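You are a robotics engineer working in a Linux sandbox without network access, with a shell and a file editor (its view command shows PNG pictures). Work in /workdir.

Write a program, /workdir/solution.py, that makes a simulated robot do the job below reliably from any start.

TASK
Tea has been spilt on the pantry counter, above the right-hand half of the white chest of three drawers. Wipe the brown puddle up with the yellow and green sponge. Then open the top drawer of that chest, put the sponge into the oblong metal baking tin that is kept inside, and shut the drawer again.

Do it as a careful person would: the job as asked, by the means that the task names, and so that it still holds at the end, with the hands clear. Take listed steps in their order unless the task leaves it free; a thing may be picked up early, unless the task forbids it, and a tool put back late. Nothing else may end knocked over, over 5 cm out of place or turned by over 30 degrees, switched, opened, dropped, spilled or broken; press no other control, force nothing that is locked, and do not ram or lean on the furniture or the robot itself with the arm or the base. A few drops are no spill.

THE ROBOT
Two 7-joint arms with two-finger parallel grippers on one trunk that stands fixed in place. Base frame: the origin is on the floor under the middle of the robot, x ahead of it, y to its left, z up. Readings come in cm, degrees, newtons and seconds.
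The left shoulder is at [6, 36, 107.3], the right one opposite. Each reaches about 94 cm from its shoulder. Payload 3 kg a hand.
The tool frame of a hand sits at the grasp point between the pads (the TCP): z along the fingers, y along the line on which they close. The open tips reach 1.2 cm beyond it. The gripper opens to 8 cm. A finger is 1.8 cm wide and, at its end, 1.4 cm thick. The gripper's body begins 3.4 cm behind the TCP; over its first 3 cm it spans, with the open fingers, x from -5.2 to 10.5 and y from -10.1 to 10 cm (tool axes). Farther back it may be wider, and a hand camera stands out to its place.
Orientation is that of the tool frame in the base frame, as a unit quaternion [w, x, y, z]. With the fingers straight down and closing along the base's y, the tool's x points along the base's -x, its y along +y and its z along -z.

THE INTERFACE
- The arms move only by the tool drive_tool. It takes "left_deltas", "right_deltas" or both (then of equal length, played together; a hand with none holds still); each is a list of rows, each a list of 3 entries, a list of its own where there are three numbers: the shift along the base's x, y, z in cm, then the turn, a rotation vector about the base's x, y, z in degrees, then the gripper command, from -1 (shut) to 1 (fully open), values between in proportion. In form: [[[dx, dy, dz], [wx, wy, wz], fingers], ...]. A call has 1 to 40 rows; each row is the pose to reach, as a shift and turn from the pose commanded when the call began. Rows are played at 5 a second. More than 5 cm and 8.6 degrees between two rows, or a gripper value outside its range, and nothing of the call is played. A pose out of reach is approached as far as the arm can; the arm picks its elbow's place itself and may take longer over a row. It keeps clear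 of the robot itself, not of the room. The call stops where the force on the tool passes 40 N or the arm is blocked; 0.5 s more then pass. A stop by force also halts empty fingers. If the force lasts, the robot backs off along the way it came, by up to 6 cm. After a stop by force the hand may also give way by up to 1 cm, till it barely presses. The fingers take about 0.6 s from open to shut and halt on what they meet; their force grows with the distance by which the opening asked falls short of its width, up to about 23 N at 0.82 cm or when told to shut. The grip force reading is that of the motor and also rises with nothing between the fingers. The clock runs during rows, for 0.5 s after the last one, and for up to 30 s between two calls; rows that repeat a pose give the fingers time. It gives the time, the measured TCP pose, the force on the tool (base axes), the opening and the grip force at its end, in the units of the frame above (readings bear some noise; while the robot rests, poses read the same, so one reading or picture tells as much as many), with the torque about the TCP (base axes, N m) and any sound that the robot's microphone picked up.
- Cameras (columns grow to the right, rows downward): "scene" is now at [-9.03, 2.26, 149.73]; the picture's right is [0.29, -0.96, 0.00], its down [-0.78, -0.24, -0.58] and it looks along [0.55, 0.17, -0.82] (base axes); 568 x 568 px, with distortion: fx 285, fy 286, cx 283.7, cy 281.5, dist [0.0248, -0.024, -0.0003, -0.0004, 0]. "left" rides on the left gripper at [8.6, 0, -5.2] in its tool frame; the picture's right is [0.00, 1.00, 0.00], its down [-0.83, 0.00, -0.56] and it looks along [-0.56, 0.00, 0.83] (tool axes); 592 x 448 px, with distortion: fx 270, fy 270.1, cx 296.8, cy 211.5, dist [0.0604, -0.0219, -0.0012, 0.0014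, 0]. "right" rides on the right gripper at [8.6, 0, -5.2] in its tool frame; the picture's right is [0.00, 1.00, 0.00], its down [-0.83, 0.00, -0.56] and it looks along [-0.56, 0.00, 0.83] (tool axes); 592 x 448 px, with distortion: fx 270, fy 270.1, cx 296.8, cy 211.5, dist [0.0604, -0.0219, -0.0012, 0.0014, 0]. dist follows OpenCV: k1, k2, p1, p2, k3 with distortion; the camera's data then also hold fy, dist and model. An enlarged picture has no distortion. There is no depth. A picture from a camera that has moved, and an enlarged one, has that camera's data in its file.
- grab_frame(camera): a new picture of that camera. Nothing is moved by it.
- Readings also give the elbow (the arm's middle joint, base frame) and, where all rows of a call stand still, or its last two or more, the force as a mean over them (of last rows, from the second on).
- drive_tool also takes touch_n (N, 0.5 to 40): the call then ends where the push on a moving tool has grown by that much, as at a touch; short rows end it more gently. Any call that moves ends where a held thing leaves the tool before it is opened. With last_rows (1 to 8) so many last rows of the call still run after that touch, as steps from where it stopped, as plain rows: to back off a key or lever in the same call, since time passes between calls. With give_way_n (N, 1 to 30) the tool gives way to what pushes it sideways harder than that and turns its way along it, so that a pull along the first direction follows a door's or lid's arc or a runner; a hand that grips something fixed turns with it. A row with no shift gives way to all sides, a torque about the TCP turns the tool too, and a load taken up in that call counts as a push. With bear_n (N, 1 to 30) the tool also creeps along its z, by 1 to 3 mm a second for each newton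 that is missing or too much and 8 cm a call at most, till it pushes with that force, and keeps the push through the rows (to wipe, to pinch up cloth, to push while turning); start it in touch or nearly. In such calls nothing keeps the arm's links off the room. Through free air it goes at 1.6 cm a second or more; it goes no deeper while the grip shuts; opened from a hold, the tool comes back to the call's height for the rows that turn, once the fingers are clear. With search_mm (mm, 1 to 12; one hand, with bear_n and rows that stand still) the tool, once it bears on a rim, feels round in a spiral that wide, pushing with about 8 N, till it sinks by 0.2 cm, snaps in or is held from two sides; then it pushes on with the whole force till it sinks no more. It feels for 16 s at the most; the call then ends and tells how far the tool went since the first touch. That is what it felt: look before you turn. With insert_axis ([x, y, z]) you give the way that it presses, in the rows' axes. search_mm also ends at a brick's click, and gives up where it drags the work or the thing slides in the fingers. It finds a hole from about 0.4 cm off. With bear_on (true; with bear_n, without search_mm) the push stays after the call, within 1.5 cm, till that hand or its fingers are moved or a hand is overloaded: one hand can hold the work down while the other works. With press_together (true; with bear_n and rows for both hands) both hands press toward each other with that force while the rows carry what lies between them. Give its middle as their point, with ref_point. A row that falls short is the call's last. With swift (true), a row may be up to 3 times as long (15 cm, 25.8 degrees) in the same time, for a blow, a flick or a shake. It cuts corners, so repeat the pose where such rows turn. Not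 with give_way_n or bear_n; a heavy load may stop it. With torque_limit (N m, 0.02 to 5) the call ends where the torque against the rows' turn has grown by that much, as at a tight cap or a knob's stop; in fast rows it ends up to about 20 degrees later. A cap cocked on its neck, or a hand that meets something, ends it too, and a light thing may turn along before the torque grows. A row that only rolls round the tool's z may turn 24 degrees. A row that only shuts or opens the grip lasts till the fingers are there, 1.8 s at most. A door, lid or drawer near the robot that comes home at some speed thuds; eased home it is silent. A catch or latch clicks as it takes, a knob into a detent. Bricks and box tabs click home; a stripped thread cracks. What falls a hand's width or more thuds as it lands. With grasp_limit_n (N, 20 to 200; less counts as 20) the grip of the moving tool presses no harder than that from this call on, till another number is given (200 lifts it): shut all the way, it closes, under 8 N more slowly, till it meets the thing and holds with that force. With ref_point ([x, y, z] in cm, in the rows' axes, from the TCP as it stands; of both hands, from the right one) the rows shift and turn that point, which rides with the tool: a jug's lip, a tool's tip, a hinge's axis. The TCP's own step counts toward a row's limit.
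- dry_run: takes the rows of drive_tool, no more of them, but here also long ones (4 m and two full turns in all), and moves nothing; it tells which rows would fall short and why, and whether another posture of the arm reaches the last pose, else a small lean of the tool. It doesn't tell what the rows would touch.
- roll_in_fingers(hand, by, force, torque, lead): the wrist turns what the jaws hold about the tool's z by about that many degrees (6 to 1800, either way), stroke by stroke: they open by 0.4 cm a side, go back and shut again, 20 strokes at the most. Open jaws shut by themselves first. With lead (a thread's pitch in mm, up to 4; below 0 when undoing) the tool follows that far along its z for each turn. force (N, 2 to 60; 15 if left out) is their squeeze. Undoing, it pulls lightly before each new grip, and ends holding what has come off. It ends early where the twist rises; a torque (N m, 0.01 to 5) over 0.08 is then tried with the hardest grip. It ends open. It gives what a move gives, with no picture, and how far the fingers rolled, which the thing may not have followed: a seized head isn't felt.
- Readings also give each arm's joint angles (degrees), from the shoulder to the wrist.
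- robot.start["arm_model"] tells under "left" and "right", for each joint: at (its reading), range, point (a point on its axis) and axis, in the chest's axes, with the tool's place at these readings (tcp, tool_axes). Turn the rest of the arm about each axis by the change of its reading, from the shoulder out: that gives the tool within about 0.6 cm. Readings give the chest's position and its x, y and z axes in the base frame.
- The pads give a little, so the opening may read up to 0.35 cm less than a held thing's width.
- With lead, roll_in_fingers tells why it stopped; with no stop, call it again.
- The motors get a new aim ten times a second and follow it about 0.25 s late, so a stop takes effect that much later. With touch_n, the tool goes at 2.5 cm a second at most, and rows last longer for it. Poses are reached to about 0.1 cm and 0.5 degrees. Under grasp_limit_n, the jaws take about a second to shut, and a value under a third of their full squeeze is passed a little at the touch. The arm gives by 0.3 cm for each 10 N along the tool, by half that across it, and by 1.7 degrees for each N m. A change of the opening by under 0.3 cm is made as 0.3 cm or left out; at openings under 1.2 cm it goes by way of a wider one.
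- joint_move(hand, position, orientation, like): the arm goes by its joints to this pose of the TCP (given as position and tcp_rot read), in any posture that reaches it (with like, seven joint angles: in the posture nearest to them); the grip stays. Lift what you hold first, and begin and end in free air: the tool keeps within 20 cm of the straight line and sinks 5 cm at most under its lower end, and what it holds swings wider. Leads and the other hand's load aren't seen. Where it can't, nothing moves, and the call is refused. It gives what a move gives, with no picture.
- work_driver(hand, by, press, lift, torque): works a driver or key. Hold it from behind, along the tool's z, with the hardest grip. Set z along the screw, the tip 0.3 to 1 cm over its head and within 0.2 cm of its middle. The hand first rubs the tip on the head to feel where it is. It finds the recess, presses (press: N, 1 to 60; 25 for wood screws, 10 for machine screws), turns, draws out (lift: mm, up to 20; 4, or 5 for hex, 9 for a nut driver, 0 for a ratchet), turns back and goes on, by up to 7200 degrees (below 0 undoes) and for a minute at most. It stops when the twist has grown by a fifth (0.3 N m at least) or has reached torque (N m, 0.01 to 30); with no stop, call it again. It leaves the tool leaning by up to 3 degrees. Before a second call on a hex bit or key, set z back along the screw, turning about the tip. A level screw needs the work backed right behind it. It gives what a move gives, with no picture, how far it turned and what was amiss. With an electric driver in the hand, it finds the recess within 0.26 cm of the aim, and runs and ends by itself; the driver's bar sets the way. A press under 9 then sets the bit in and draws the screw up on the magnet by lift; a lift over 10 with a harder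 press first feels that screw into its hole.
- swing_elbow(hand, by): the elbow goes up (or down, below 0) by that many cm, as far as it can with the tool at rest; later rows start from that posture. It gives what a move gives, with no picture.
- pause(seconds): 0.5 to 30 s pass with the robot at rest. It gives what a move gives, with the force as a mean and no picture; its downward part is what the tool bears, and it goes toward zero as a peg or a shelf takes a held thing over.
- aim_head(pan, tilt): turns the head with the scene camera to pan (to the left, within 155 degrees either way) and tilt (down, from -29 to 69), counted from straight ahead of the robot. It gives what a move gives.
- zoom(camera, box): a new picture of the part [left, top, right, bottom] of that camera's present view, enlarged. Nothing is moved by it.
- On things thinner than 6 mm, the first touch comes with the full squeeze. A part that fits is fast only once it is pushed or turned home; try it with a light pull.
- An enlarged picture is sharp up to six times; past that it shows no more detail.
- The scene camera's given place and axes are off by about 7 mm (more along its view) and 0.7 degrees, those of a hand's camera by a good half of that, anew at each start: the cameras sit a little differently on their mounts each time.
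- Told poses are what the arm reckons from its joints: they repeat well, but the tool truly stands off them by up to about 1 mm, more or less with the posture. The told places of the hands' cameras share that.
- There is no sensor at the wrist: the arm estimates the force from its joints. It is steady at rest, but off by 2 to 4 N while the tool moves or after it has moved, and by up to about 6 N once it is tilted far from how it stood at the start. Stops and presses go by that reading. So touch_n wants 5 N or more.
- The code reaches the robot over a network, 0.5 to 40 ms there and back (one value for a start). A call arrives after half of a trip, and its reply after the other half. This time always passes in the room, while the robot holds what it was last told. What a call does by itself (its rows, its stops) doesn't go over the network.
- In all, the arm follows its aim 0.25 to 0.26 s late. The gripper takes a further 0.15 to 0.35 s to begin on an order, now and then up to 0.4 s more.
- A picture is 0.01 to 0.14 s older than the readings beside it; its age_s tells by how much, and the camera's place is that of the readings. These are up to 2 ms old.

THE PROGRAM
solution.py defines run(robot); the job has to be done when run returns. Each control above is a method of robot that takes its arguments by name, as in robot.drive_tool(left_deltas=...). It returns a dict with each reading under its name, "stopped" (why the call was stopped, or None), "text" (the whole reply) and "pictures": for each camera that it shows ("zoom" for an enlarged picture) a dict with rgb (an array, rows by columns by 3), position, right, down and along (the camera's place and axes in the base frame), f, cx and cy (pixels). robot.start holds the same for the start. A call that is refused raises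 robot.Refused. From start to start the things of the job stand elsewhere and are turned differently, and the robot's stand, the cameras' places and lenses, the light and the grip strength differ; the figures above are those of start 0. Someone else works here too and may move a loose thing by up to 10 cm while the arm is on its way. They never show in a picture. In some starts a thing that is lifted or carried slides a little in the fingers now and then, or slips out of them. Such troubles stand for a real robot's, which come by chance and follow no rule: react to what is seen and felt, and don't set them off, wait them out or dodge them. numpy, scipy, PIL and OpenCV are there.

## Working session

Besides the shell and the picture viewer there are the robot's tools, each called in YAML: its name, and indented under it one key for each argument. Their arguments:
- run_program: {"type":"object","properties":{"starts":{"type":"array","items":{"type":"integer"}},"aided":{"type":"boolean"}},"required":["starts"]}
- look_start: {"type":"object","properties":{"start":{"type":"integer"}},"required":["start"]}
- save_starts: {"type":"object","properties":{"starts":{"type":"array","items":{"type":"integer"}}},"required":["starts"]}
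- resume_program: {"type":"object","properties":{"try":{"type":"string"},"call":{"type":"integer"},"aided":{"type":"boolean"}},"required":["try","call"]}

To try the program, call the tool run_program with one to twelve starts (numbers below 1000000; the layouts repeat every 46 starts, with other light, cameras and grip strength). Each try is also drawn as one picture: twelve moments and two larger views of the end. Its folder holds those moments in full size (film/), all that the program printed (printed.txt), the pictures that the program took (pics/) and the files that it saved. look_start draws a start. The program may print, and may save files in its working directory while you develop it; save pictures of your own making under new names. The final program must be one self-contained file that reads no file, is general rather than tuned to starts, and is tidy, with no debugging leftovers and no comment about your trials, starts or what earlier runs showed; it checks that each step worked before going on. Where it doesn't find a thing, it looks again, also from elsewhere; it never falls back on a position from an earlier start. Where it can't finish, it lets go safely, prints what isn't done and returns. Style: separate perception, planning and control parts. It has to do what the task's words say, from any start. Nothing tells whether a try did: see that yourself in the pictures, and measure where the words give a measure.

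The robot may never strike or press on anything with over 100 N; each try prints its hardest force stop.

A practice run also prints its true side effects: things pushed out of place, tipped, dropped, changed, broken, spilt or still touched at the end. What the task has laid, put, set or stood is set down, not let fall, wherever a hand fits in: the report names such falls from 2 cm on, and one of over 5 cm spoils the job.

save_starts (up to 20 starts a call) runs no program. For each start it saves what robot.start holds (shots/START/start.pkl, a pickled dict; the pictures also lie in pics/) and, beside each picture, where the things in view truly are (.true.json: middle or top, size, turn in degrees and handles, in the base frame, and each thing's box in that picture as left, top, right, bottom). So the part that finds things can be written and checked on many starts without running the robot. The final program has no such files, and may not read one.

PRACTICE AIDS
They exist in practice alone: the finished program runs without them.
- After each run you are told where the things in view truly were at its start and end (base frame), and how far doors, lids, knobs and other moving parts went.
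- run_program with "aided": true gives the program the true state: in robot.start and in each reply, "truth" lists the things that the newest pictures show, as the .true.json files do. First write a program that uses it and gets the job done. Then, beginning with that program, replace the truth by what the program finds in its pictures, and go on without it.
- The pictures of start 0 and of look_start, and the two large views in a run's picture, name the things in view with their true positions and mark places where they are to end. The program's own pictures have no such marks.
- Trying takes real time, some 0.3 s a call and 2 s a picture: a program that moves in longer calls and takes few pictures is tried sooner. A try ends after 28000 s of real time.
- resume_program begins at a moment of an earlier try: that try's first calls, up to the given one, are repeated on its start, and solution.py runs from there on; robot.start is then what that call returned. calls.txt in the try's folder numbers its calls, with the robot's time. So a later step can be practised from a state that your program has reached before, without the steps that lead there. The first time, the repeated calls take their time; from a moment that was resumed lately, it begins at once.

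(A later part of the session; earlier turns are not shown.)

```bash
cd /workdir && cat src/c_see.py && cat src/d_model.py
```

```text
def coloured(view, hues, least_saturation):
    hue, saturation, value = cv2.split(cv2.cvtColor(cv2.GaussianBlur(view.rgb, (0, 0), 0.7), cv2.COLOR_RGB2HSV))
    return (hue > hues[0]) & (hue < hues[1]) & (saturation > least_saturation) & (value > 0.04)


def without_specks(mask, size):
    disc = cv2.getStructuringElement(cv2.MORPH_ELLIPSE, (size, size))
    return cv2.morphologyEx(mask.astype(np.uint8), cv2.MORPH_OPEN, disc)


def sponge_mask(view):
    """Patches of yellow and green that have some of the scourer's dark green in them."""
    mask = without_specks(coloured(view, (41.5, 150), 0.3), 3)
    mask = cv2.morphologyEx(mask, cv2.MORPH_CLOSE, np.ones((3, 3), np.uint8))
    count, labels = cv2.connectedComponents(mask)
    green = np.bincount(labels[coloured(view, (100, 150), 0.3)], minlength=count)
    keep = (green > 5) & (green > 0.02 * np.bincount(labels.ravel()))
    keep[0] = False
    return keep[labels]


def find_sponge(view, floor, n_range, l_range):
    """The sponge as it rests on a level surface, on whichever of its sides, or None.

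    Its footprint is where both its foot and its top fall within its outline in the picture.
    """
    step = 0.15
    mask = sponge_mask(view)
    ground = level_grid(n_range, l_range, floor, step)
    best, found = 1.3, None
    for size in SPONGE, SPONGE[[0, 2, 1]], SPONGE[[1, 2, 0]]:
        footprint = np.minimum(view.sample(mask, ground + [0, 0, 0.3]),
                               view.sample(mask, ground + [0, 0, size[2] - 0.15])) > 0.5
        for outline in cv2.findContours(without_specks(footprint, 5), cv2.RETR_EXTERNAL, cv2.CHAIN_APPROX_NONE)[0]:
            points = ground[outline[:, 0, 1], outline[:, 0, 0], :2].astype(np.float32)
            middle, sides, yaw = cv2.minAreaRect(points)
            yaw += 90 * (sides[1] > sides[0])
            filled = cv2.contourArea(points) / (sides[0] * sides[1] + 1e-9)
            misfit = np.abs(np.sort(sides)[::-1] - size[:2]).max() + 5 * max(0.88 - filled, 0)
            if misfit < best:
                best, found = misfit, Sponge(pose([*middle, floor + size[2] / 2], turn('z', yaw)), size)
    return found


def sponge_match(view, sponge):
    """How well the sponge in the picture covers the place given, from 0 to 1."""
    corners = apply(sponge.pose, box_corners(np.zeros(3), sponge.size / 2))
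    expected = np.zeros_like(view.blind)
    cv2.fillConvexPoly(expected, cv2.convexHull(view.project(corners).astype(np.int32)), 1)
    expected, seen, free = expected > 0, sponge_mask(view), view.blind == 0
    return (expected & seen & free).sum() / max(((expected | seen) & free).sum(), 1)


def find_tea(view):
    """Points (n, l) of the tea on the counter over the right-hand half of the chest."""
    step = 0.15
    ground = level_grid((COUNTER_EDGE + 0.5, 19), (-FRONT_HALF, 2), COUNTER_Z, step)
    brown = coloured(view, (25, 41.5), 0.3) & (view.grey > 0.2) & (view.blind == 0)
    brown &= cv2.dilate(sponge_mask(view).astype(np.uint8), np.ones((9, 9), np.uint8)) == 0
    wet = without_specks(view.sample(brown, ground) > 0.5, 5) > 0
    return ground[wet, :2]


def drawer_opening(view):
    """How far the top drawer is out, from the light edge of its front before the dark inside."""
    openings = np.arange(-2, DRAWER_TRAVEL + 3, 0.1)
    edge = grid(FRONT_BACK - openings, np.linspace(-31, 31, 63), [FRONT_TOP])[:, :, 0]
    light = np.minimum(*(view.sample(view.grey, edge - [d, 0, 0]) for d in (0.4, 1.3)))
    dark = view.sample(view.grey, edge + [0.35, 0, 0])
    seen = view.sees(edge)
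    contrast = ((light - dark) * seen).sum(1) / np.maximum(seen.sum(1), 20)
    return openings[contrast.argmax()] if contrast.max() > 0.15 else None


def find_tin(view, opening):
    """Pose of the tin's foot, x along its length, or None: a grey oblong with a rim, on brown wood."""
    step, rim = 0.2, DRAWER_FLOOR + TIN[2]
    ground = level_grid((FRONT_BACK - opening - 2, 47 - opening), (-DRAWER_HALF - 4, 8), rim, step)
    eye = place_of(view.camera)

    def passing(z):
        return ground + (eye - ground) * (z - rim) / (eye[2] - rim)
    seen = (view.sees(ground) & (passing(80)[..., 0] < SLIT_N - 0.5) & (passing(84.6)[..., 0] < COUNTER_EDGE - 0.5)
            & (passing(FRONT_TOP)[..., 0] > FRONT_BACK - opening + 0.5)).astype(np.float32)
    rgb = view.sample(cv2.GaussianBlur(view.rgb, (0, 0), 0.8), ground)
    red, _, blue = cv2.split(cv2.GaussianBlur(rgb, (0, 0), 1))
    brown = np.clip((red - blue) / (red + blue + 0.03), 0, 0.3) / 0.3 - 0.5
    light = np.log(rgb[..., 2] + 0.03)
    shine = np.clip(cv2.GaussianBlur(light, (0, 0), 0.7) - cv2.GaussianBlur(light, (0, 0), 2.5), -0.2, 0.2) / 0.2
    offsets = grid(*[np.arange(-70, 71) * step] * 2)

    def fit(yaw):
        corner = np.abs(offsets @ turn('z', yaw)[:2, :2]) - TIN[:2] / 2 + 1.2
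        out = np.linalg.norm(np.maximum(corner, 0), axis=-1) + np.minimum(corner.max(-1), 0) - 1.2
        terms = ((brown, (out > 0.1) & (out < 1.2), 1), (brown, (out < -0.2) & (out > -1.2), -1),
                 (brown, out < -1.2, -0.5), (shine, np.abs(out + 0.1) < 0.15, 1))
        score = sum(cv2.filter2D(image * seen, -1, (weight * band / band.sum()).astype(np.float32),
                                 borderType=cv2.BORDER_CONSTANT) for image, band, weight in terms)
        return score.max(), yaw, ground.reshape(-1, 3)[score.argmax()]
    _, yaw, _ = max(map(fit, range(0, 180, 4)), key=lambda result: result[0])
    score, yaw, middle = max(map(fit, yaw + np.arange(-3, 3.1, 0.75)), key=lambda result: result[0])
    return pose([*middle[:2], DRAWER_FLOOR], turn('z', yaw)) if score > 0.35 else None


# ------------------------------------------------------------------------------------------------
# Planning: the robot's shape and the room to keep clear of
# ------------------------------------------------------------------------------------------------
Boxes = namedtuple('Boxes', 'frame middle half')
Leg = namedtuple('Leg', 'room width hold touching', defaults=(8.0, None, False))
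Hold = namedtuple('Hold', 'pose size')

PLATFORM_FRONT = 16.0
FINGER_PARTS = 6
WRIST_RADIUS = 4.8


def boxes(spans, frame=np.eye(4)):
    spans = np.array(spans, float)
    return Boxes(frame, spans.mean(2), np.abs(spans[..., 1] - spans[..., 0]) / 2)


def box_corners(middle, half):
    return middle + grid(*[(-1, 1)] * 3).reshape(8, 3) * half


def hand_boxes(width):
    """Fingers, palm, camera and, last, the axis of the wrist, in the tool's frame."""
    fingers = [[(-1, 1), (side * (width / 2 + inner), side * (width / 2 + outer)), depth]
               for inner, outer, depth in ((0, 1.4, (-0.7, 1.2)), (0.6, 2, (-1.5, -0.7)),
                                           (0, 2.6, (-4, -1.5)))
               for side in (1, -1)]
    return boxes(fingers + [[(-1.9, 1.9), (-10.2, 10.2), (-7, -3.6)],
                            [(-3, 3), (-10.2, 10.2), (-14.5, -7)],
                            [(-5.2, 0), (-2.2, 2.2), (-7.6, -3.9)],
                            [(0, 7), (-0.8, 0.8), (-10.5, -6.8)],
                            [(6.8, 10.6), (-1.7, 1.7), (-8.4, -4.2)],
                            [(0, 0), (0, 0), (-25, -15)]])


def pantry(base, opening=0.0, tin=None):
    """Everything that the arms keep out of, with the drawer drawn out by opening."""
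    face, back = FRONT_FACE - opening, FRONT_BACK - opening
    wide, inside = (-FRONT_HALF, FRONT_HALF), (-DRAWER_HALF, DRAWER_HALF)
    furniture = [[(COUNTER_EDGE, 60), (-100, 50), (84.6, COUNTER_Z)],
                 [(SLIT_N, 60), (-100, 50), (80, COUNTER_Z)],
                 [(-1, 60), (-100, 50), (0, 52)],
                 [(FRONT_FACE, 60), (-100, 50), (0, 59)],
                 [(SLIT_N, 60), (35, 50), (0, 85)],
                 [(SLIT_N, 60), (-100, -35), (0, 85)],
                 [(-200, 60), (-100, -39), (0, COUNTER_Z)]]
    drawer = [[(face, back), wide, (59, FRONT_TOP)],
              [(face, 45), inside, (59, DRAWER_FLOOR)],
              [(face, 45), (-4, DRAWER_HALF), (59, 68.7)],
              [(face, 45), (-11, -4), (59, 66.5)]]
    for side in 1, -1:
        drawer += [[(face, 45), (side * DRAWER_HALF, side * 35.2), (59, 78)],
                   [(-0.6 - opening, face), (side * 15.5, side * 25.1), (69.4, 71)]]
    walls = [[(45, 60), (-100, 50), (0, 250)],
             [(-4, 60), (47, 60), (0, 250)],
             [(-200, -75), (47, 60), (0, 250)],
             [(-200, 45), (-100, -62), (87, 250)]]
    clutter = [[(9, 33.2), (3.8, 39), (87, 93.3)],
               [(15, 22), (-15.4, -12.7), (92.5, 108.5)],
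               [(19.8, 37), (-19, -9.5), (87, 112)],
               [(21.5, 35), (-22.7, -5.7), (87, 110)],
               [(21.5, 26), (-6, -2.5), (87, 92.5)],
               [(15, 45), (-65, -33), (87, 116)],
               [(-100, 20), (-100, -49), (87, 130)]]
    trunk = [[(-20, PLATFORM_FRONT), (-50, 50), (69, 74)],
             [(-10, 10), (-10, 10), (0, 70)],
             [(-17, -5), (-6, 6), (70, 160)],
             [(-9, 14), (27, 45), (70, 100)],
             [(-9, 14), (-45, -27), (70, 100)]]
    room = [boxes(trunk, base), boxes(furniture + drawer + walls + clutter)]
    if tin is not None:
        long, short, tall = TIN[0] / 2, TIN[1] / 2, (0, TIN[2])
        room.append(boxes([span for side in (1, -1) for span in (
            [(side * (long - 0.6), side * long), (-short, short), tall],
            [(-long, long), (side * (short - 0.2), side * short), tall])], tin))
    return room


def free_travel(base):
    """How far the drawer can come out before a corner of its front nears the robot's platform."""
    openings = np.arange(0, DRAWER_TRAVEL + 0.1, 0.25)
    front = grid(FRONT_FACE - openings, np.linspace(-FRONT_HALF, FRONT_HALF, 40), [0])[:, :, 0]
    x, y, _ = np.moveaxis(apply(np.linalg.inv(base), front), -1, 0)
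    blocked = ((x < PLATFORM_FRONT + 0.7) & (np.abs(y) < 51)).any(1)
    return openings[~np.maximum.accumulate(blocked)].max(initial=0)


def box_gaps(poses, parts, room, near=8.0):
    """Distance, up to near, of each part that rides on the poses from the room (separating axes)."""
    flat = poses.reshape(-1, 4, 4)
    gaps = np.full((len(flat), len(parts.middle)), near, np.float32)
    for frame, middle, half in room:
        local = (np.linalg.inv(frame) @ flat).astype(np.float32)
        axes = np.swapaxes(axes_of(local), 1, 2)
        centres = parts.middle.astype(np.float32) @ axes + place_of(local)[:, None]
        extents = parts.half.astype(np.float32) @ np.abs(axes)
        lowest, highest = (centres - extents).min((0, 1)), (centres + extents).max((0, 1))
        close = ((middle - half < highest + near) & (middle + half > lowest - near)).all(1)
        for box, size in zip(middle[close].astype(np.float32), half[close].astype(np.float32)):
            apart = np.abs(centres - box) - extents - size
            gap = np.maximum(np.maximum(apart[..., 0], apart[..., 1]), apart[..., 2])
            i, j = np.nonzero(gap < gaps)
            own, offset, reach = axes[i], centres[i, j] - box, parts.half[j]
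            gap = np.maximum(gap[i, j], (np.abs(np.einsum('nij,nj->ni', own, offset)) - reach
                                         - np.abs(own) @ size).max(1))
            for a, b, c in (0, 1, 2), (1, 2, 0), (2, 0, 1):
                across = np.abs(own[:, :, a])
                edge = (np.abs(offset[:, c, None] * own[:, :, b] - offset[:, b, None] * own[:, :, c])
                        - size[b] * np.abs(own[:, :, c]) - size[c] * np.abs(own[:, :, b])
                        - reach[:, [1, 2, 0]] * across[:, [2, 0, 1]]
                        - reach[:, [2, 0, 1]] * across[:, [1, 2, 0]])
                length = np.sqrt(np.maximum(1 - across ** 2, 0))
                gap = np.maximum(gap, np.where(length > 0.05, edge / (length + 1e-6), -99).max(1))
            gaps[i, j] = np.minimum(gaps[i, j], gap)
    return gaps.reshape(poses.shape[:-2] + (-1,))


def hand_gaps(poses, leg):
    """Clearance of each part of the hand and, last, of what it holds."""
    gaps = box_gaps(poses, hand_boxes(leg.width), leg.room)
    gaps[..., -1] -= WRIST_RADIUS
    load = np.full(gaps.shape[:-1] + (1,), np.inf)
    if leg.hold is not None:
        half = leg.hold.size / 2 - [0, 0, 1.0 if leg.touching else 0]
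        held = poses @ np.reshape(leg.hold.pose, (-1, 1, 4, 4))
        load = box_gaps(held, Boxes(None, np.zeros((1, 3)), half[None]), leg.room)
    elif leg.touching:
        gaps[..., :FINGER_PARTS] = np.inf
    return np.concatenate([gaps, load.reshape(gaps.shape[:-1] + (1,))], -1)


def point_gaps(points, group):
    local = apply(np.linalg.inv(group.frame), points).astype(np.float32)
    gaps = np.full(points.shape[:-1], np.inf, np.float32)
    for middle, half in zip(group.middle.astype(np.float32), group.half.astype(np.float32)):
        outside = np.maximum(np.abs(local - middle) - half, 0)
        gaps = np.minimum(gaps, np.einsum('...i,...i', outside, outside))
    return np.sqrt(gaps)


class Arm:
    """Kinematics of one arm, and its shape as a set of spheres."""
    UPPER, LINKS = 4, 15

    def __init__(self, start, hand, base):
        model = start['arm_model'][hand]
        trunk = base @ pose(start['chest position'], np.transpose(start['chest axes']))
        self.hand = hand
        self.zero = np.array(model['at'])
        self.low, self.high = np.transpose(model['range'])
        self.points = apply(trunk, model['point'])
        self.axes = np.array(model['axis']) @ axes_of(trunk).T
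        self.axes /= np.linalg.norm(self.axes, axis=1, keepdims=True)
        self.tool = trunk @ pose(model['tcp'], np.transpose(model['tool_axes']))
        self.skew = np.cross(np.eye(3), self.axes[:, None])
        _, shoulder, upper, elbow, wrist = self.points[:5]
        mirror = 1 if hand == 'right' else -1
        along, aside = mirror * self.axes[4:6]
        spheres = [(0, shoulder + k * self.axes[1], 6.5) for k in (-6, 6)]
        spheres += [(2, shoulder + k * (upper - shoulder), 6.5) for k in (0.4, 0.7)]
        spheres += [(3, elbow + k * self.axes[3], 6.5) for k in (-5, 5)]
        spheres += [(4, wrist - back * along + out * aside, radius) for back, out, radius in (
            (31, 0, 6.5), (24, 0, 6.2), (18, 4.5, 5.5), (12, 7.5, 4.5), (6, 8, 4.5), (0, 7.5, 5.5))]
        spheres += [(5, wrist, 5.5)] + [(5, apply(self.tool, [0, 0, -h]), 5) for h in (25.3, 19.3)]
        spheres += [(6, apply(self.tool, centre), radius) for centre, radius in (
            ((0, -6.5, -9), 6.5), ((0, 6.5, -9), 6.5), ((8.6, 0, -6), 3), ((0, 0, -2), 5.5))]
        self.link, self.centres, self.radii = (np.array(column) for column in zip(*spheres))

    def chain(self, joints):
        angles = np.radians(joints - self.zero)[..., None, None]
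        turns = np.eye(3) + np.sin(angles) * self.skew + (1 - np.cos(angles)) * (self.skew @ self.skew)
        rotation, shift = np.eye(3), np.zeros(3)
        rotations, shifts = [], []
        for j, point in enumerate(self.points):
            shift = shift + rotation @ point
            rotation = rotation @ turns[..., j, :, :]
            shift = shift - rotation @ point
            rotations.append(rotation)
            shifts.append(shift)
        return np.stack(rotations, -3), np.stack(shifts, -2)

    def forward(self, joints):
        rotations, shifts = self.chain(joints)
        return pose(shifts[..., 6, :], rotations[..., 6, :, :]) @ self.tool

    def spheres(self, joints):
        rotations, shifts = self.chain(joints)
        return (np.einsum('...kij,kj->...ki', rotations[..., self.link, :, :], self.centres)
                + shifts[..., self.link, :])

    def inverse(self, targets, joints, rounds):
        """Postures near the given ones that reach the targets, and whether each does."""
        joints = joints.copy()
        todo = np.arange(len(joints))
        for _ in range(rounds):
            rotations, shifts = self.chain(joints[todo])
            now = pose(shifts[:, 6], rotations[:, 6]) @ self.tool
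            shift, spin = difference(now, targets[todo])
            error = np.hstack([shift, 20 * np.radians(spin)])
            off = np.abs(error).max(1) > 0.1
            todo = todo[off]
            if not len(todo):
                break
            axes = np.einsum('nkij,kj->nki', rotations[off], self.axes)
            points = np.einsum('nkij,kj->nki', rotations[off], self.points) + shifts[off]
            motion = np.concatenate([np.cross(axes, place_of(now[off])[:, None] - points), 20 * axes], 2)
            damped = np.swapaxes(motion, 1, 2) @ motion + 2 * np.eye(6)
            step = np.degrees(motion @ np.linalg.solve(damped, error[off, :, None]))[..., 0]
            step *= np.minimum(1, 25 / (np.abs(step).max(1, keepdims=True) + 1e-9))
            joints[todo] = np.clip(joints[todo] + step, self.low, self.high)
        return joints, ~np.isin(np.arange(len(joints)), todo)

    def stretch(self, poses):
        """Least distance from shoulder to wrist that each pose takes."""
        x, y, z = np.moveaxis(np.einsum('...ji,...j->...i', axes_of(poses),
                                        self.points[1] - place_of(poses)), -1, 0)
        return np.hypot(np.hypot(x, y) - 8.8, z + 21)

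    def gaps(self, joints, room, others):
        """Least clearance of the links from the room, the trunk, the other arm and each other."""
        centres = self.spheres(joints)
        trunk, *things = room
        links = slice(self.UPPER, self.LINKS)
        gaps = [point_gaps(centres[..., 2:self.LINKS, :], group) - self.radii[2:self.LINKS]
                for group in things]
        gaps.append(point_gaps(centres[..., links, :], trunk) - self.radii[links])
        for own, far, radii in ((slice(10, None), centres[..., None, :self.UPPER, :], self.radii[:self.UPPER]),
                                (slice(self.UPPER, None), others, self.radii)):
            apart = np.linalg.norm(centres[..., own, None, :] - far, axis=-1) - radii
            gaps.append(apart.min(-1) - self.radii[own])
        return np.concatenate(gaps, -1).min(-1)
```

```bash
cd /workdir && cat src/e_search.py && cat src/f_motions.py
```

```text
# ------------------------------------------------------------------------------------------------
# Planning: search for hand paths and arm postures
# ------------------------------------------------------------------------------------------------
# A motion is a family of hand paths: ranges of its parameters, and a function that turns arrays of
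# them into the paths' corners, the legs between the corners and a cost for each path.
Motion = namedtuple('Motion', 'ranges build')
Plan = namedtuple('Plan', 'hand corners legs joints cost route', defaults=[None])

INFEASIBLE = 100.0


def shortfall(value, wanted, least):
    """0 from wanted on, 1 at least, and prohibitive below that."""
    lack = np.maximum(wanted - value, 0) / (wanted - least)
    return np.where(lack > 1, INFEASIBLE + lack, lack ** 2)


class Planner:
    """Finds the cheapest path of a motion that an arm can follow with room to spare."""

    def __init__(self, arms):
        self.arms = arms
        self.random = np.random.default_rng(0)

    def trace(self, motion, values):
        corners, legs, cost = motion.build(**dict(zip(motion.ranges, values.T)))
        corners = np.stack(np.broadcast_arrays(*corners), 1)
        poses, on_leg = interpolate(corners, 2.5, 10)
        return corners, legs, poses, on_leg, cost + np.zeros(len(values))

    def hand_cost(self, arm, motion, values):
        _, legs, poses, on_leg, cost = self.trace(motion, values)
        gaps = np.min([hand_gaps(poses[:, on_leg == i], leg).min(1) for i, leg in enumerate(legs)], 0)
        cost += 4 * shortfall(gaps[:, :FINGER_PARTS].min(1), 1.0, -0.1)
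        cost += 4 * shortfall(gaps[:, FINGER_PARTS:-1], 2.0, 0.1).sum(1)
        cost += 4 * shortfall(gaps[:, -1], 1.2, -0.1)
        return cost + 4 * shortfall(-arm.stretch(poses).max(1), -65, -71.3)

    def arm_cost(self, arm, motion, values, seeds, now, others):
        """Cost of following each path from a posture near its seed, and those postures."""
        _, legs, poses, on_leg, _ = self.trace(motion, values)
        track = np.zeros(poses.shape[:2] + (7,))
        track[:, 0], fine = arm.inverse(poses[:, 0], seeds, 40)
        for k in range(1, poses.shape[1]):
            track[fine, k], fine[fine] = arm.inverse(poses[fine, k], track[fine, k - 1], 8)
        cost = np.full(len(values), 10 * INFEASIBLE)
        if fine.any():
            path = track[fine]
            gaps = np.min([arm.gaps(path[:, on_leg == i], leg.room, others).min(1)
                           for i, leg in enumerate(legs)], 0)
            slack = np.minimum(path - arm.low, arm.high - path).min((1, 2))
            jump = np.abs(np.diff(path, axis=1)).max((1, 2))
            cost[fine] = (5 * shortfall(gaps, 5, 0.3) + 4 * shortfall(slack, 25, 5)
                          + 3 * shortfall(-jump, -12, -30)
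                          + np.linalg.norm(path[:, 0] - now, axis=1) / 200)
        return cost, track[:, 0]

    def vary(self, values, copies, spread, low, high):
        """Copies of each set of values with a few changed, the first of them as it was."""
        shape = (len(values), copies, len(low))
        noise = self.random.normal(0, spread, shape) * (self.random.random(shape) < 0.4)
        noise[:, 0] = 0
        return np.clip(values[:, None] + noise * (high - low), low, high).reshape(-1, len(low))

    def plan_for(self, hand, motion, now, others, stay=False):
        """The best plan for one hand; with stay, it starts from the present posture."""
        arm = self.arms[hand]
        low, high = np.transpose(list(motion.ranges.values())).astype(float)
        values = self.random.uniform(low, high, (80 * len(low), len(low)))
        cost = self.hand_cost(arm, motion, values)
        values = values[np.argsort(cost)[:60]]
        for spread in (0.25, 0.2, 0.15, 0.1, 0.1, 0.05, 0.05)[:len(low) // 2]:
            trials = self.vary(values, 8, spread, low, high)
            cost = self.hand_cost(arm, motion, trials).reshape(-1, 8)
            values = trials[8 * np.arange(len(values)) + cost.argmin(1)]
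        cost = self.hand_cost(arm, motion, values)
        copies = 1 if stay else 8
        values, cost = np.repeat(values, copies, 0), np.repeat(cost, copies)
        seeds = self.random.uniform(arm.low, arm.high, (len(values), 7))
        seeds = 0.7 * seeds + 0.3 * now
        seeds[::copies] = now
        extra, seeds = self.arm_cost(arm, motion, values, seeds, now, others)
        best = np.argsort(cost + extra)[:10]
        values, seeds = values[best], seeds[best]
        for spread in 0.15, 0.1, 0.05, 0.03:
            trials = self.vary(values, 14, spread, low, high)
            seeds = np.repeat(seeds, 14, 0) if stay else self.vary(seeds, 14, spread / 2, arm.low, arm.high)
            cost, seeds = self.arm_cost(arm, motion, trials, seeds, now, others)
            cost += self.hand_cost(arm, motion, trials)
            best = 14 * np.arange(len(values)) + cost.reshape(-1, 14).argmin(1)
            values, seeds, cost = trials[best], seeds[best], cost[best]
        winner = cost.argmin()
        corners, legs, *_ = self.trace(motion, values[winner:winner + 1])
        return Plan(hand, corners[0], legs, seeds[winner], cost[winner])

    def route(self, hand, start, goal, leg, others):
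        """Postures that lead through free air from start to goal, or None."""
        arm = self.arms[hand]

        def clearance(joints):
            return np.minimum(arm.gaps(joints, leg.room, others), hand_gaps(arm.forward(joints), leg).min(-1))

        at_start, at_goal = clearance(np.array([start, goal]))

        def free(a, b):
            line = np.linspace(a, b, 40, axis=-2)
            wanted = np.minimum(at_start - 0.3 + np.abs(line - start).max(-1) / 15,
                                at_goal - 0.3 + np.abs(line - goal).max(-1) / 15)
            return (clearance(line) > np.minimum(wanted, 2.5)).all(-1)

        if free(start, goal):
            return [goal]
        for spread in 15, 30, 50:
            vias = np.linspace(start, goal, 1200) + self.random.normal(0, spread, (1200, 7))
            vias = np.clip(vias, arm.low + 5, arm.high - 5)
            vias = vias[clearance(vias) > 3]
            detour = np.linalg.norm(vias - start, axis=1) + np.linalg.norm(vias - goal, axis=1)
            vias = vias[np.argsort(detour)[:400]]
            first, last = free(start, vias), free(vias, goal)
            if (first & last).any():
                return [vias[first & last][0], goal]
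            if first.any() and last.any():
                pairs = np.array(list(product(vias[first][:20], vias[last][:20])))
                pairs = pairs[free(pairs[:, 0], pairs[:, 1])]
                if len(pairs):
                    return [*pairs[np.abs(pairs[:, 0] - pairs[:, 1]).sum(1).argmin()], goal]
        return None


# ------------------------------------------------------------------------------------------------
# Planning: the motions of the job
# ------------------------------------------------------------------------------------------------
CAMERA_PLACE, CAMERA_TILT = np.array([8.6, 0, -5.2]), 34.0
GRIP_WIDTH, HANDLE_WIDTH = 3.0, 2.2
UP = np.array([0, 0, 1.0])


def vectors(x, y, z):
    return np.stack(np.broadcast_arrays(x, y, z), -1).astype(float)


def lifted(poses, height):
    return shifted(poses, np.multiply.outer(height, UP))


def backed(poses, distance):
    return poses @ pose([0, 0, -distance])


def tip_reach(axes, width=0.0):
    """How far the fingertips stand out beyond the TCP toward the chest."""
    return np.abs(axes[..., 0, :]) @ [0.9, width / 2 + 1.2, 1.0]


def rest_motion(room, base, hand):
    """Draw the hand back beside the robot, out of the way and out of the head's sight."""
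    def build(x, y, z):
        rest = base @ pose(vectors(x, y if hand == 'left' else -y, z), tool_axes())
        return [rest, rest], [Leg(room)], ((x - 33) ** 2 + (y - 45) ** 2 + (z - 118) ** 2) / 100
    return Motion(dict(x=(28, 48), y=(25, 55), z=(110, 128)), build)


def look_motion(room, eye, target):
    """Bring a hand's camera near eye, facing target."""
    def build(n, l, z, swing):
        place = eye + vectors(n, l, z)
        sight = target - place
        tilt = np.degrees(np.arctan2(np.hypot(sight[:, 0], sight[:, 1]), -sight[:, 2]))
        axes = tool_axes(np.degrees(np.arctan2(sight[:, 1], sight[:, 0])) + swing, tilt - CAMERA_TILT)
        look = pose(place - axes @ CAMERA_PLACE, axes)
        return [look, look], [Leg(room)], (n * n + l * l / 4 + z * z) / 10 + (swing / 20) ** 2
    return Motion(dict(n=(-4, 4), l=(-10, 10), z=(-3, 6), swing=(-25, 25)), build)


def after_pick(room, sponge, onward):
    """Hover over the sponge, take it across its width, lift it and go on with the onward motion."""
    def build(end, lean, cant, along, depth, rise, **rest):
        facing = sponge.pose @ pose([0, 0, 0], turn('z', 180.0 * (end > 0)))
        spot = vectors(along, 0, sponge.size[2] / 2 - depth)
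        grasp = facing @ pose(spot, tool_axes(0, lean, cant))
        hold = Hold(np.linalg.inv(pose(spot, tool_axes(0, lean))), sponge.size)
        corners, legs, cost = onward.build(lifted(grasp, rise), hold, **rest)
        cost = cost + (cant / 5) ** 2 + along ** 2 / 2 + 4 * (depth - 0.9) ** 2 + rise / 10
        return ([lifted(grasp, 7), grasp] + corners,
                [Leg(room), Leg(room, GRIP_WIDTH, hold, True)] + legs, cost)
    return Motion(dict(end=(-1, 1), lean=(-10, 32), cant=(-10, 10), along=(-1.5, 1.5), depth=(0.5, 1.2),
                       rise=(2, 8), **onward.ranges), build)


def in_hand(start, hold, onward):
    """The onward motion for a sponge that is already held."""
    return Motion(onward.ranges, lambda **values: onward.build(start, hold, **values))


def over_counter(start, hold, goal, via_n, via_l):
    """Corners that carry the held sponge level from start to above goal, turning on the last leg."""
    middle = place_of(start @ hold.pose)
    via = shifted(start, vectors(via_n - middle[..., 0], via_l - middle[..., 1], 0))
    return [start, via, lifted(goal, 2.0)]


def set_down_motion(room):
    """Lay the sponge at the front of the counter, end-on, where either hand can take it."""
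    def build(start, hold, via_n, via_l, n, l, yaw):
        rest = pose(vectors(n, l, COUNTER_Z + hold.size[2] / 2), turn('z', yaw)) @ np.linalg.inv(hold.pose)
        corners = over_counter(start, hold, rest, via_n, via_l) + [rest, lifted(rest, 7)]
        legs = [Leg(room, GRIP_WIDTH, hold)] * 2 + [Leg(room, GRIP_WIDTH, hold, True), Leg(room)]
        return corners, legs, (n - 8) ** 2 + (l + 6.5) ** 2 / 4 + (yaw / 10) ** 2 + np.hypot(via_n - n, via_l - l) / 10
    return Motion(dict(via_n=(5, 12), via_l=(-20, -3), n=(7, 10), l=(-9, -3), yaw=(-25, 25)), build)


def wipe_motion(room, tea):
    """Rub the sponge to and fro, sideways, over the points of the tea."""
    def build(start, hold, via_n, via_l, heading, tip, bank):
        axes = turn('z', heading)
        local = np.einsum('pj,njk->npk', tea, axes[:, :2, :2])
        (near, right), (far, left) = local.min(1).T, local.max(1).T
        inset = hold.size[0] / 2 - 1.2
        far = np.maximum(far - inset, (near + far) / 2 - 1)
        near = np.minimum(near + inset, far)
        grip = pose([0, 0, 0], axes @ turn('y', tip) @ turn('x', bank)) @ np.linalg.inv(hold.pose)
        strokes = [shifted(grip, (axes @ vectors(u, v, COUNTER_Z + hold.size[2] / 2)[..., None])[..., 0])
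                   for u, v in ((near, left + 2), (near, right), (far, right), (far, left + 2), (near, left + 2))]
        corners = over_counter(start, hold, strokes[0], via_n, via_l) + strokes + [lifted(strokes[-1], 2.5)]
        legs = [Leg(room, GRIP_WIDTH, hold)] * 2 + [Leg(room, GRIP_WIDTH, hold, True)] * len(strokes + [0])
        return corners, legs, (tip / 3) ** 2 + (bank / 3) ** 2 + np.abs(via_n - 8) / 10
    return Motion(dict(via_n=(5, 12), via_l=(-20, -3), heading=(-60, 60), tip=(-4, 4), bank=(-5, 5)), build)


def stow_motion(room, tin):
    """Take the sponge down into the open drawer, lay it into the tin and come back the same way."""
    def build(start, hold, u, v, quarter, skew, nose, bank, drop, climb, back, aside):
        axes = axes_of(tin) @ turn('z', 90 * np.round(quarter) + skew) @ turn('y', nose) @ turn('x', bank)
        height = np.abs(axes[:, 2]) @ hold.size / 2 + drop
        final = pose(apply(tin, vectors(u, v, 0.2 + height)), axes) @ np.linalg.inv(hold.pose)
        over = lifted(final, climb)
        low = shifted(over, vectors(-back, aside, 0))
        high = lifted(low, COUNTER_Z + 1.8 - tin[2, 3] - drop - climb)
        fall = height - hold.size[2] / 2
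        cost = (3 * np.maximum(fall - 1, 0) ** 2 + 5 * (fall > 1.8) + INFEASIBLE * (fall > 4.3)
                + (back + np.abs(aside)) / 6 + (nose / 20) ** 2 + (bank / 20) ** 2)
        cost += shortfall(drop, 0.6, -1)
        carry, empty = Leg(room, GRIP_WIDTH, hold), Leg(room, hold.size[1] + 0.3)
        return ([start, high, low, over, final, over, low, high],
                [carry] * 3 + [carry._replace(touching=True)] + [empty] * 3, cost)
    return Motion(dict(u=(-7.5, 7.5), v=(-2.5, 2.5), quarter=(-0.49, 3.49), skew=(-30, 30), nose=(-25, 25),
                       bank=(-35, 35), drop=(0.2, 3.5), climb=(3, 9), back=(0, 14), aside=(-3, 10)), build)


def handle_motion(rooms, opening, wanted):
    """Take a handle from the front, with the fingers over and under its bar, and pull."""
    def build(side, wrist, dip, yaw, travel):
        axes = (turn('y', dip) @ turn('z', yaw) @ tool_axes(0, 90) @ turn('z', 90 * np.sign(wrist + 1e-9)))
        place = vectors(FRONT_FACE - opening - tip_reach(axes, HANDLE_WIDTH), np.where(side > 0, HANDLE_L, -HANDLE_L), HANDLE_Z)
        grasp = pose(place, axes)
        pulled = shifted(grasp, vectors(-travel, 0, 0))
        legs = [Leg(rooms(opening), HANDLE_WIDTH, touching=True)] * 2 + [Leg(rooms(opening), HANDLE_WIDTH)]
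        cost = (yaw / 15) ** 2 + ((dip - 12) / 10) ** 2 + 3 * np.sqrt(np.maximum(wanted - opening - travel, 0))
        return [backed(grasp, 6), grasp, pulled, backed(pulled, 4)], legs, cost
    travel = wanted - opening
    return Motion(dict(side=(-1, 1), wrist=(-1, 1), dip=(0, 28), yaw=(-35, 35), travel=(min(travel, 9), travel + 1e-6)), build)


def hook_motion(rooms, opening, wanted):
    """Reach over the front of the half-open drawer with shut fingers and draw it out."""
    def build(l, heading, pitch):
        hooked = pose(vectors(FRONT_BACK - opening + 2.6, l, FRONT_TOP - 1.2), tool_axes(heading, pitch))
        pulled = shifted(hooked, [opening - wanted - 1.4, 0, 0])
        clear = shifted(pulled, [1.5, 0, 0])
        legs = [Leg(rooms(opening), 0, touching=True), Leg(rooms(0)[:1], 0)] + [Leg(rooms(wanted), 0, touching=True)] * 2
        return [lifted(hooked, 5), hooked, pulled, clear, lifted(clear, 6)], legs, (heading / 20) ** 2 + (pitch / 12) ** 2
    return Motion(dict(l=(-22, 22), heading=(-30, 30), pitch=(-5, 25)), build)


def shut_motion(rooms, opening):
    """Push the drawer's front home with shut fingers, leaning them to pass under the counter."""
    def build(l, z, heading, first, last):
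        def touching(pitch, gap):
            axes = tool_axes(heading, pitch)
            return pose(vectors(FRONT_FACE - gap - tip_reach(axes), l, z), axes)
        midway = min(opening, 12.0)
        begin, home = touching(first, opening), touching(last, 0)
        ready = shifted(begin, [-2.5, 0, 0])
        corners = [lifted(ready, 4), ready, begin, touching(last, midway), home, shifted(home, [-6, 0, 3])]
        legs = [Leg(rooms(gap), 0, touching=i > 0) for i, gap in enumerate((opening, opening, midway, 0, 0))]
        return corners, legs, (heading / 30) ** 2 + np.abs(last - first) / 20 + (l / 25) ** 2 + (z - 76) ** 2 / 4
    return Motion(dict(l=(-30, 30), z=(74, 77), heading=(-45, 45), first=(0, 70), last=(40, 75)), build)
```

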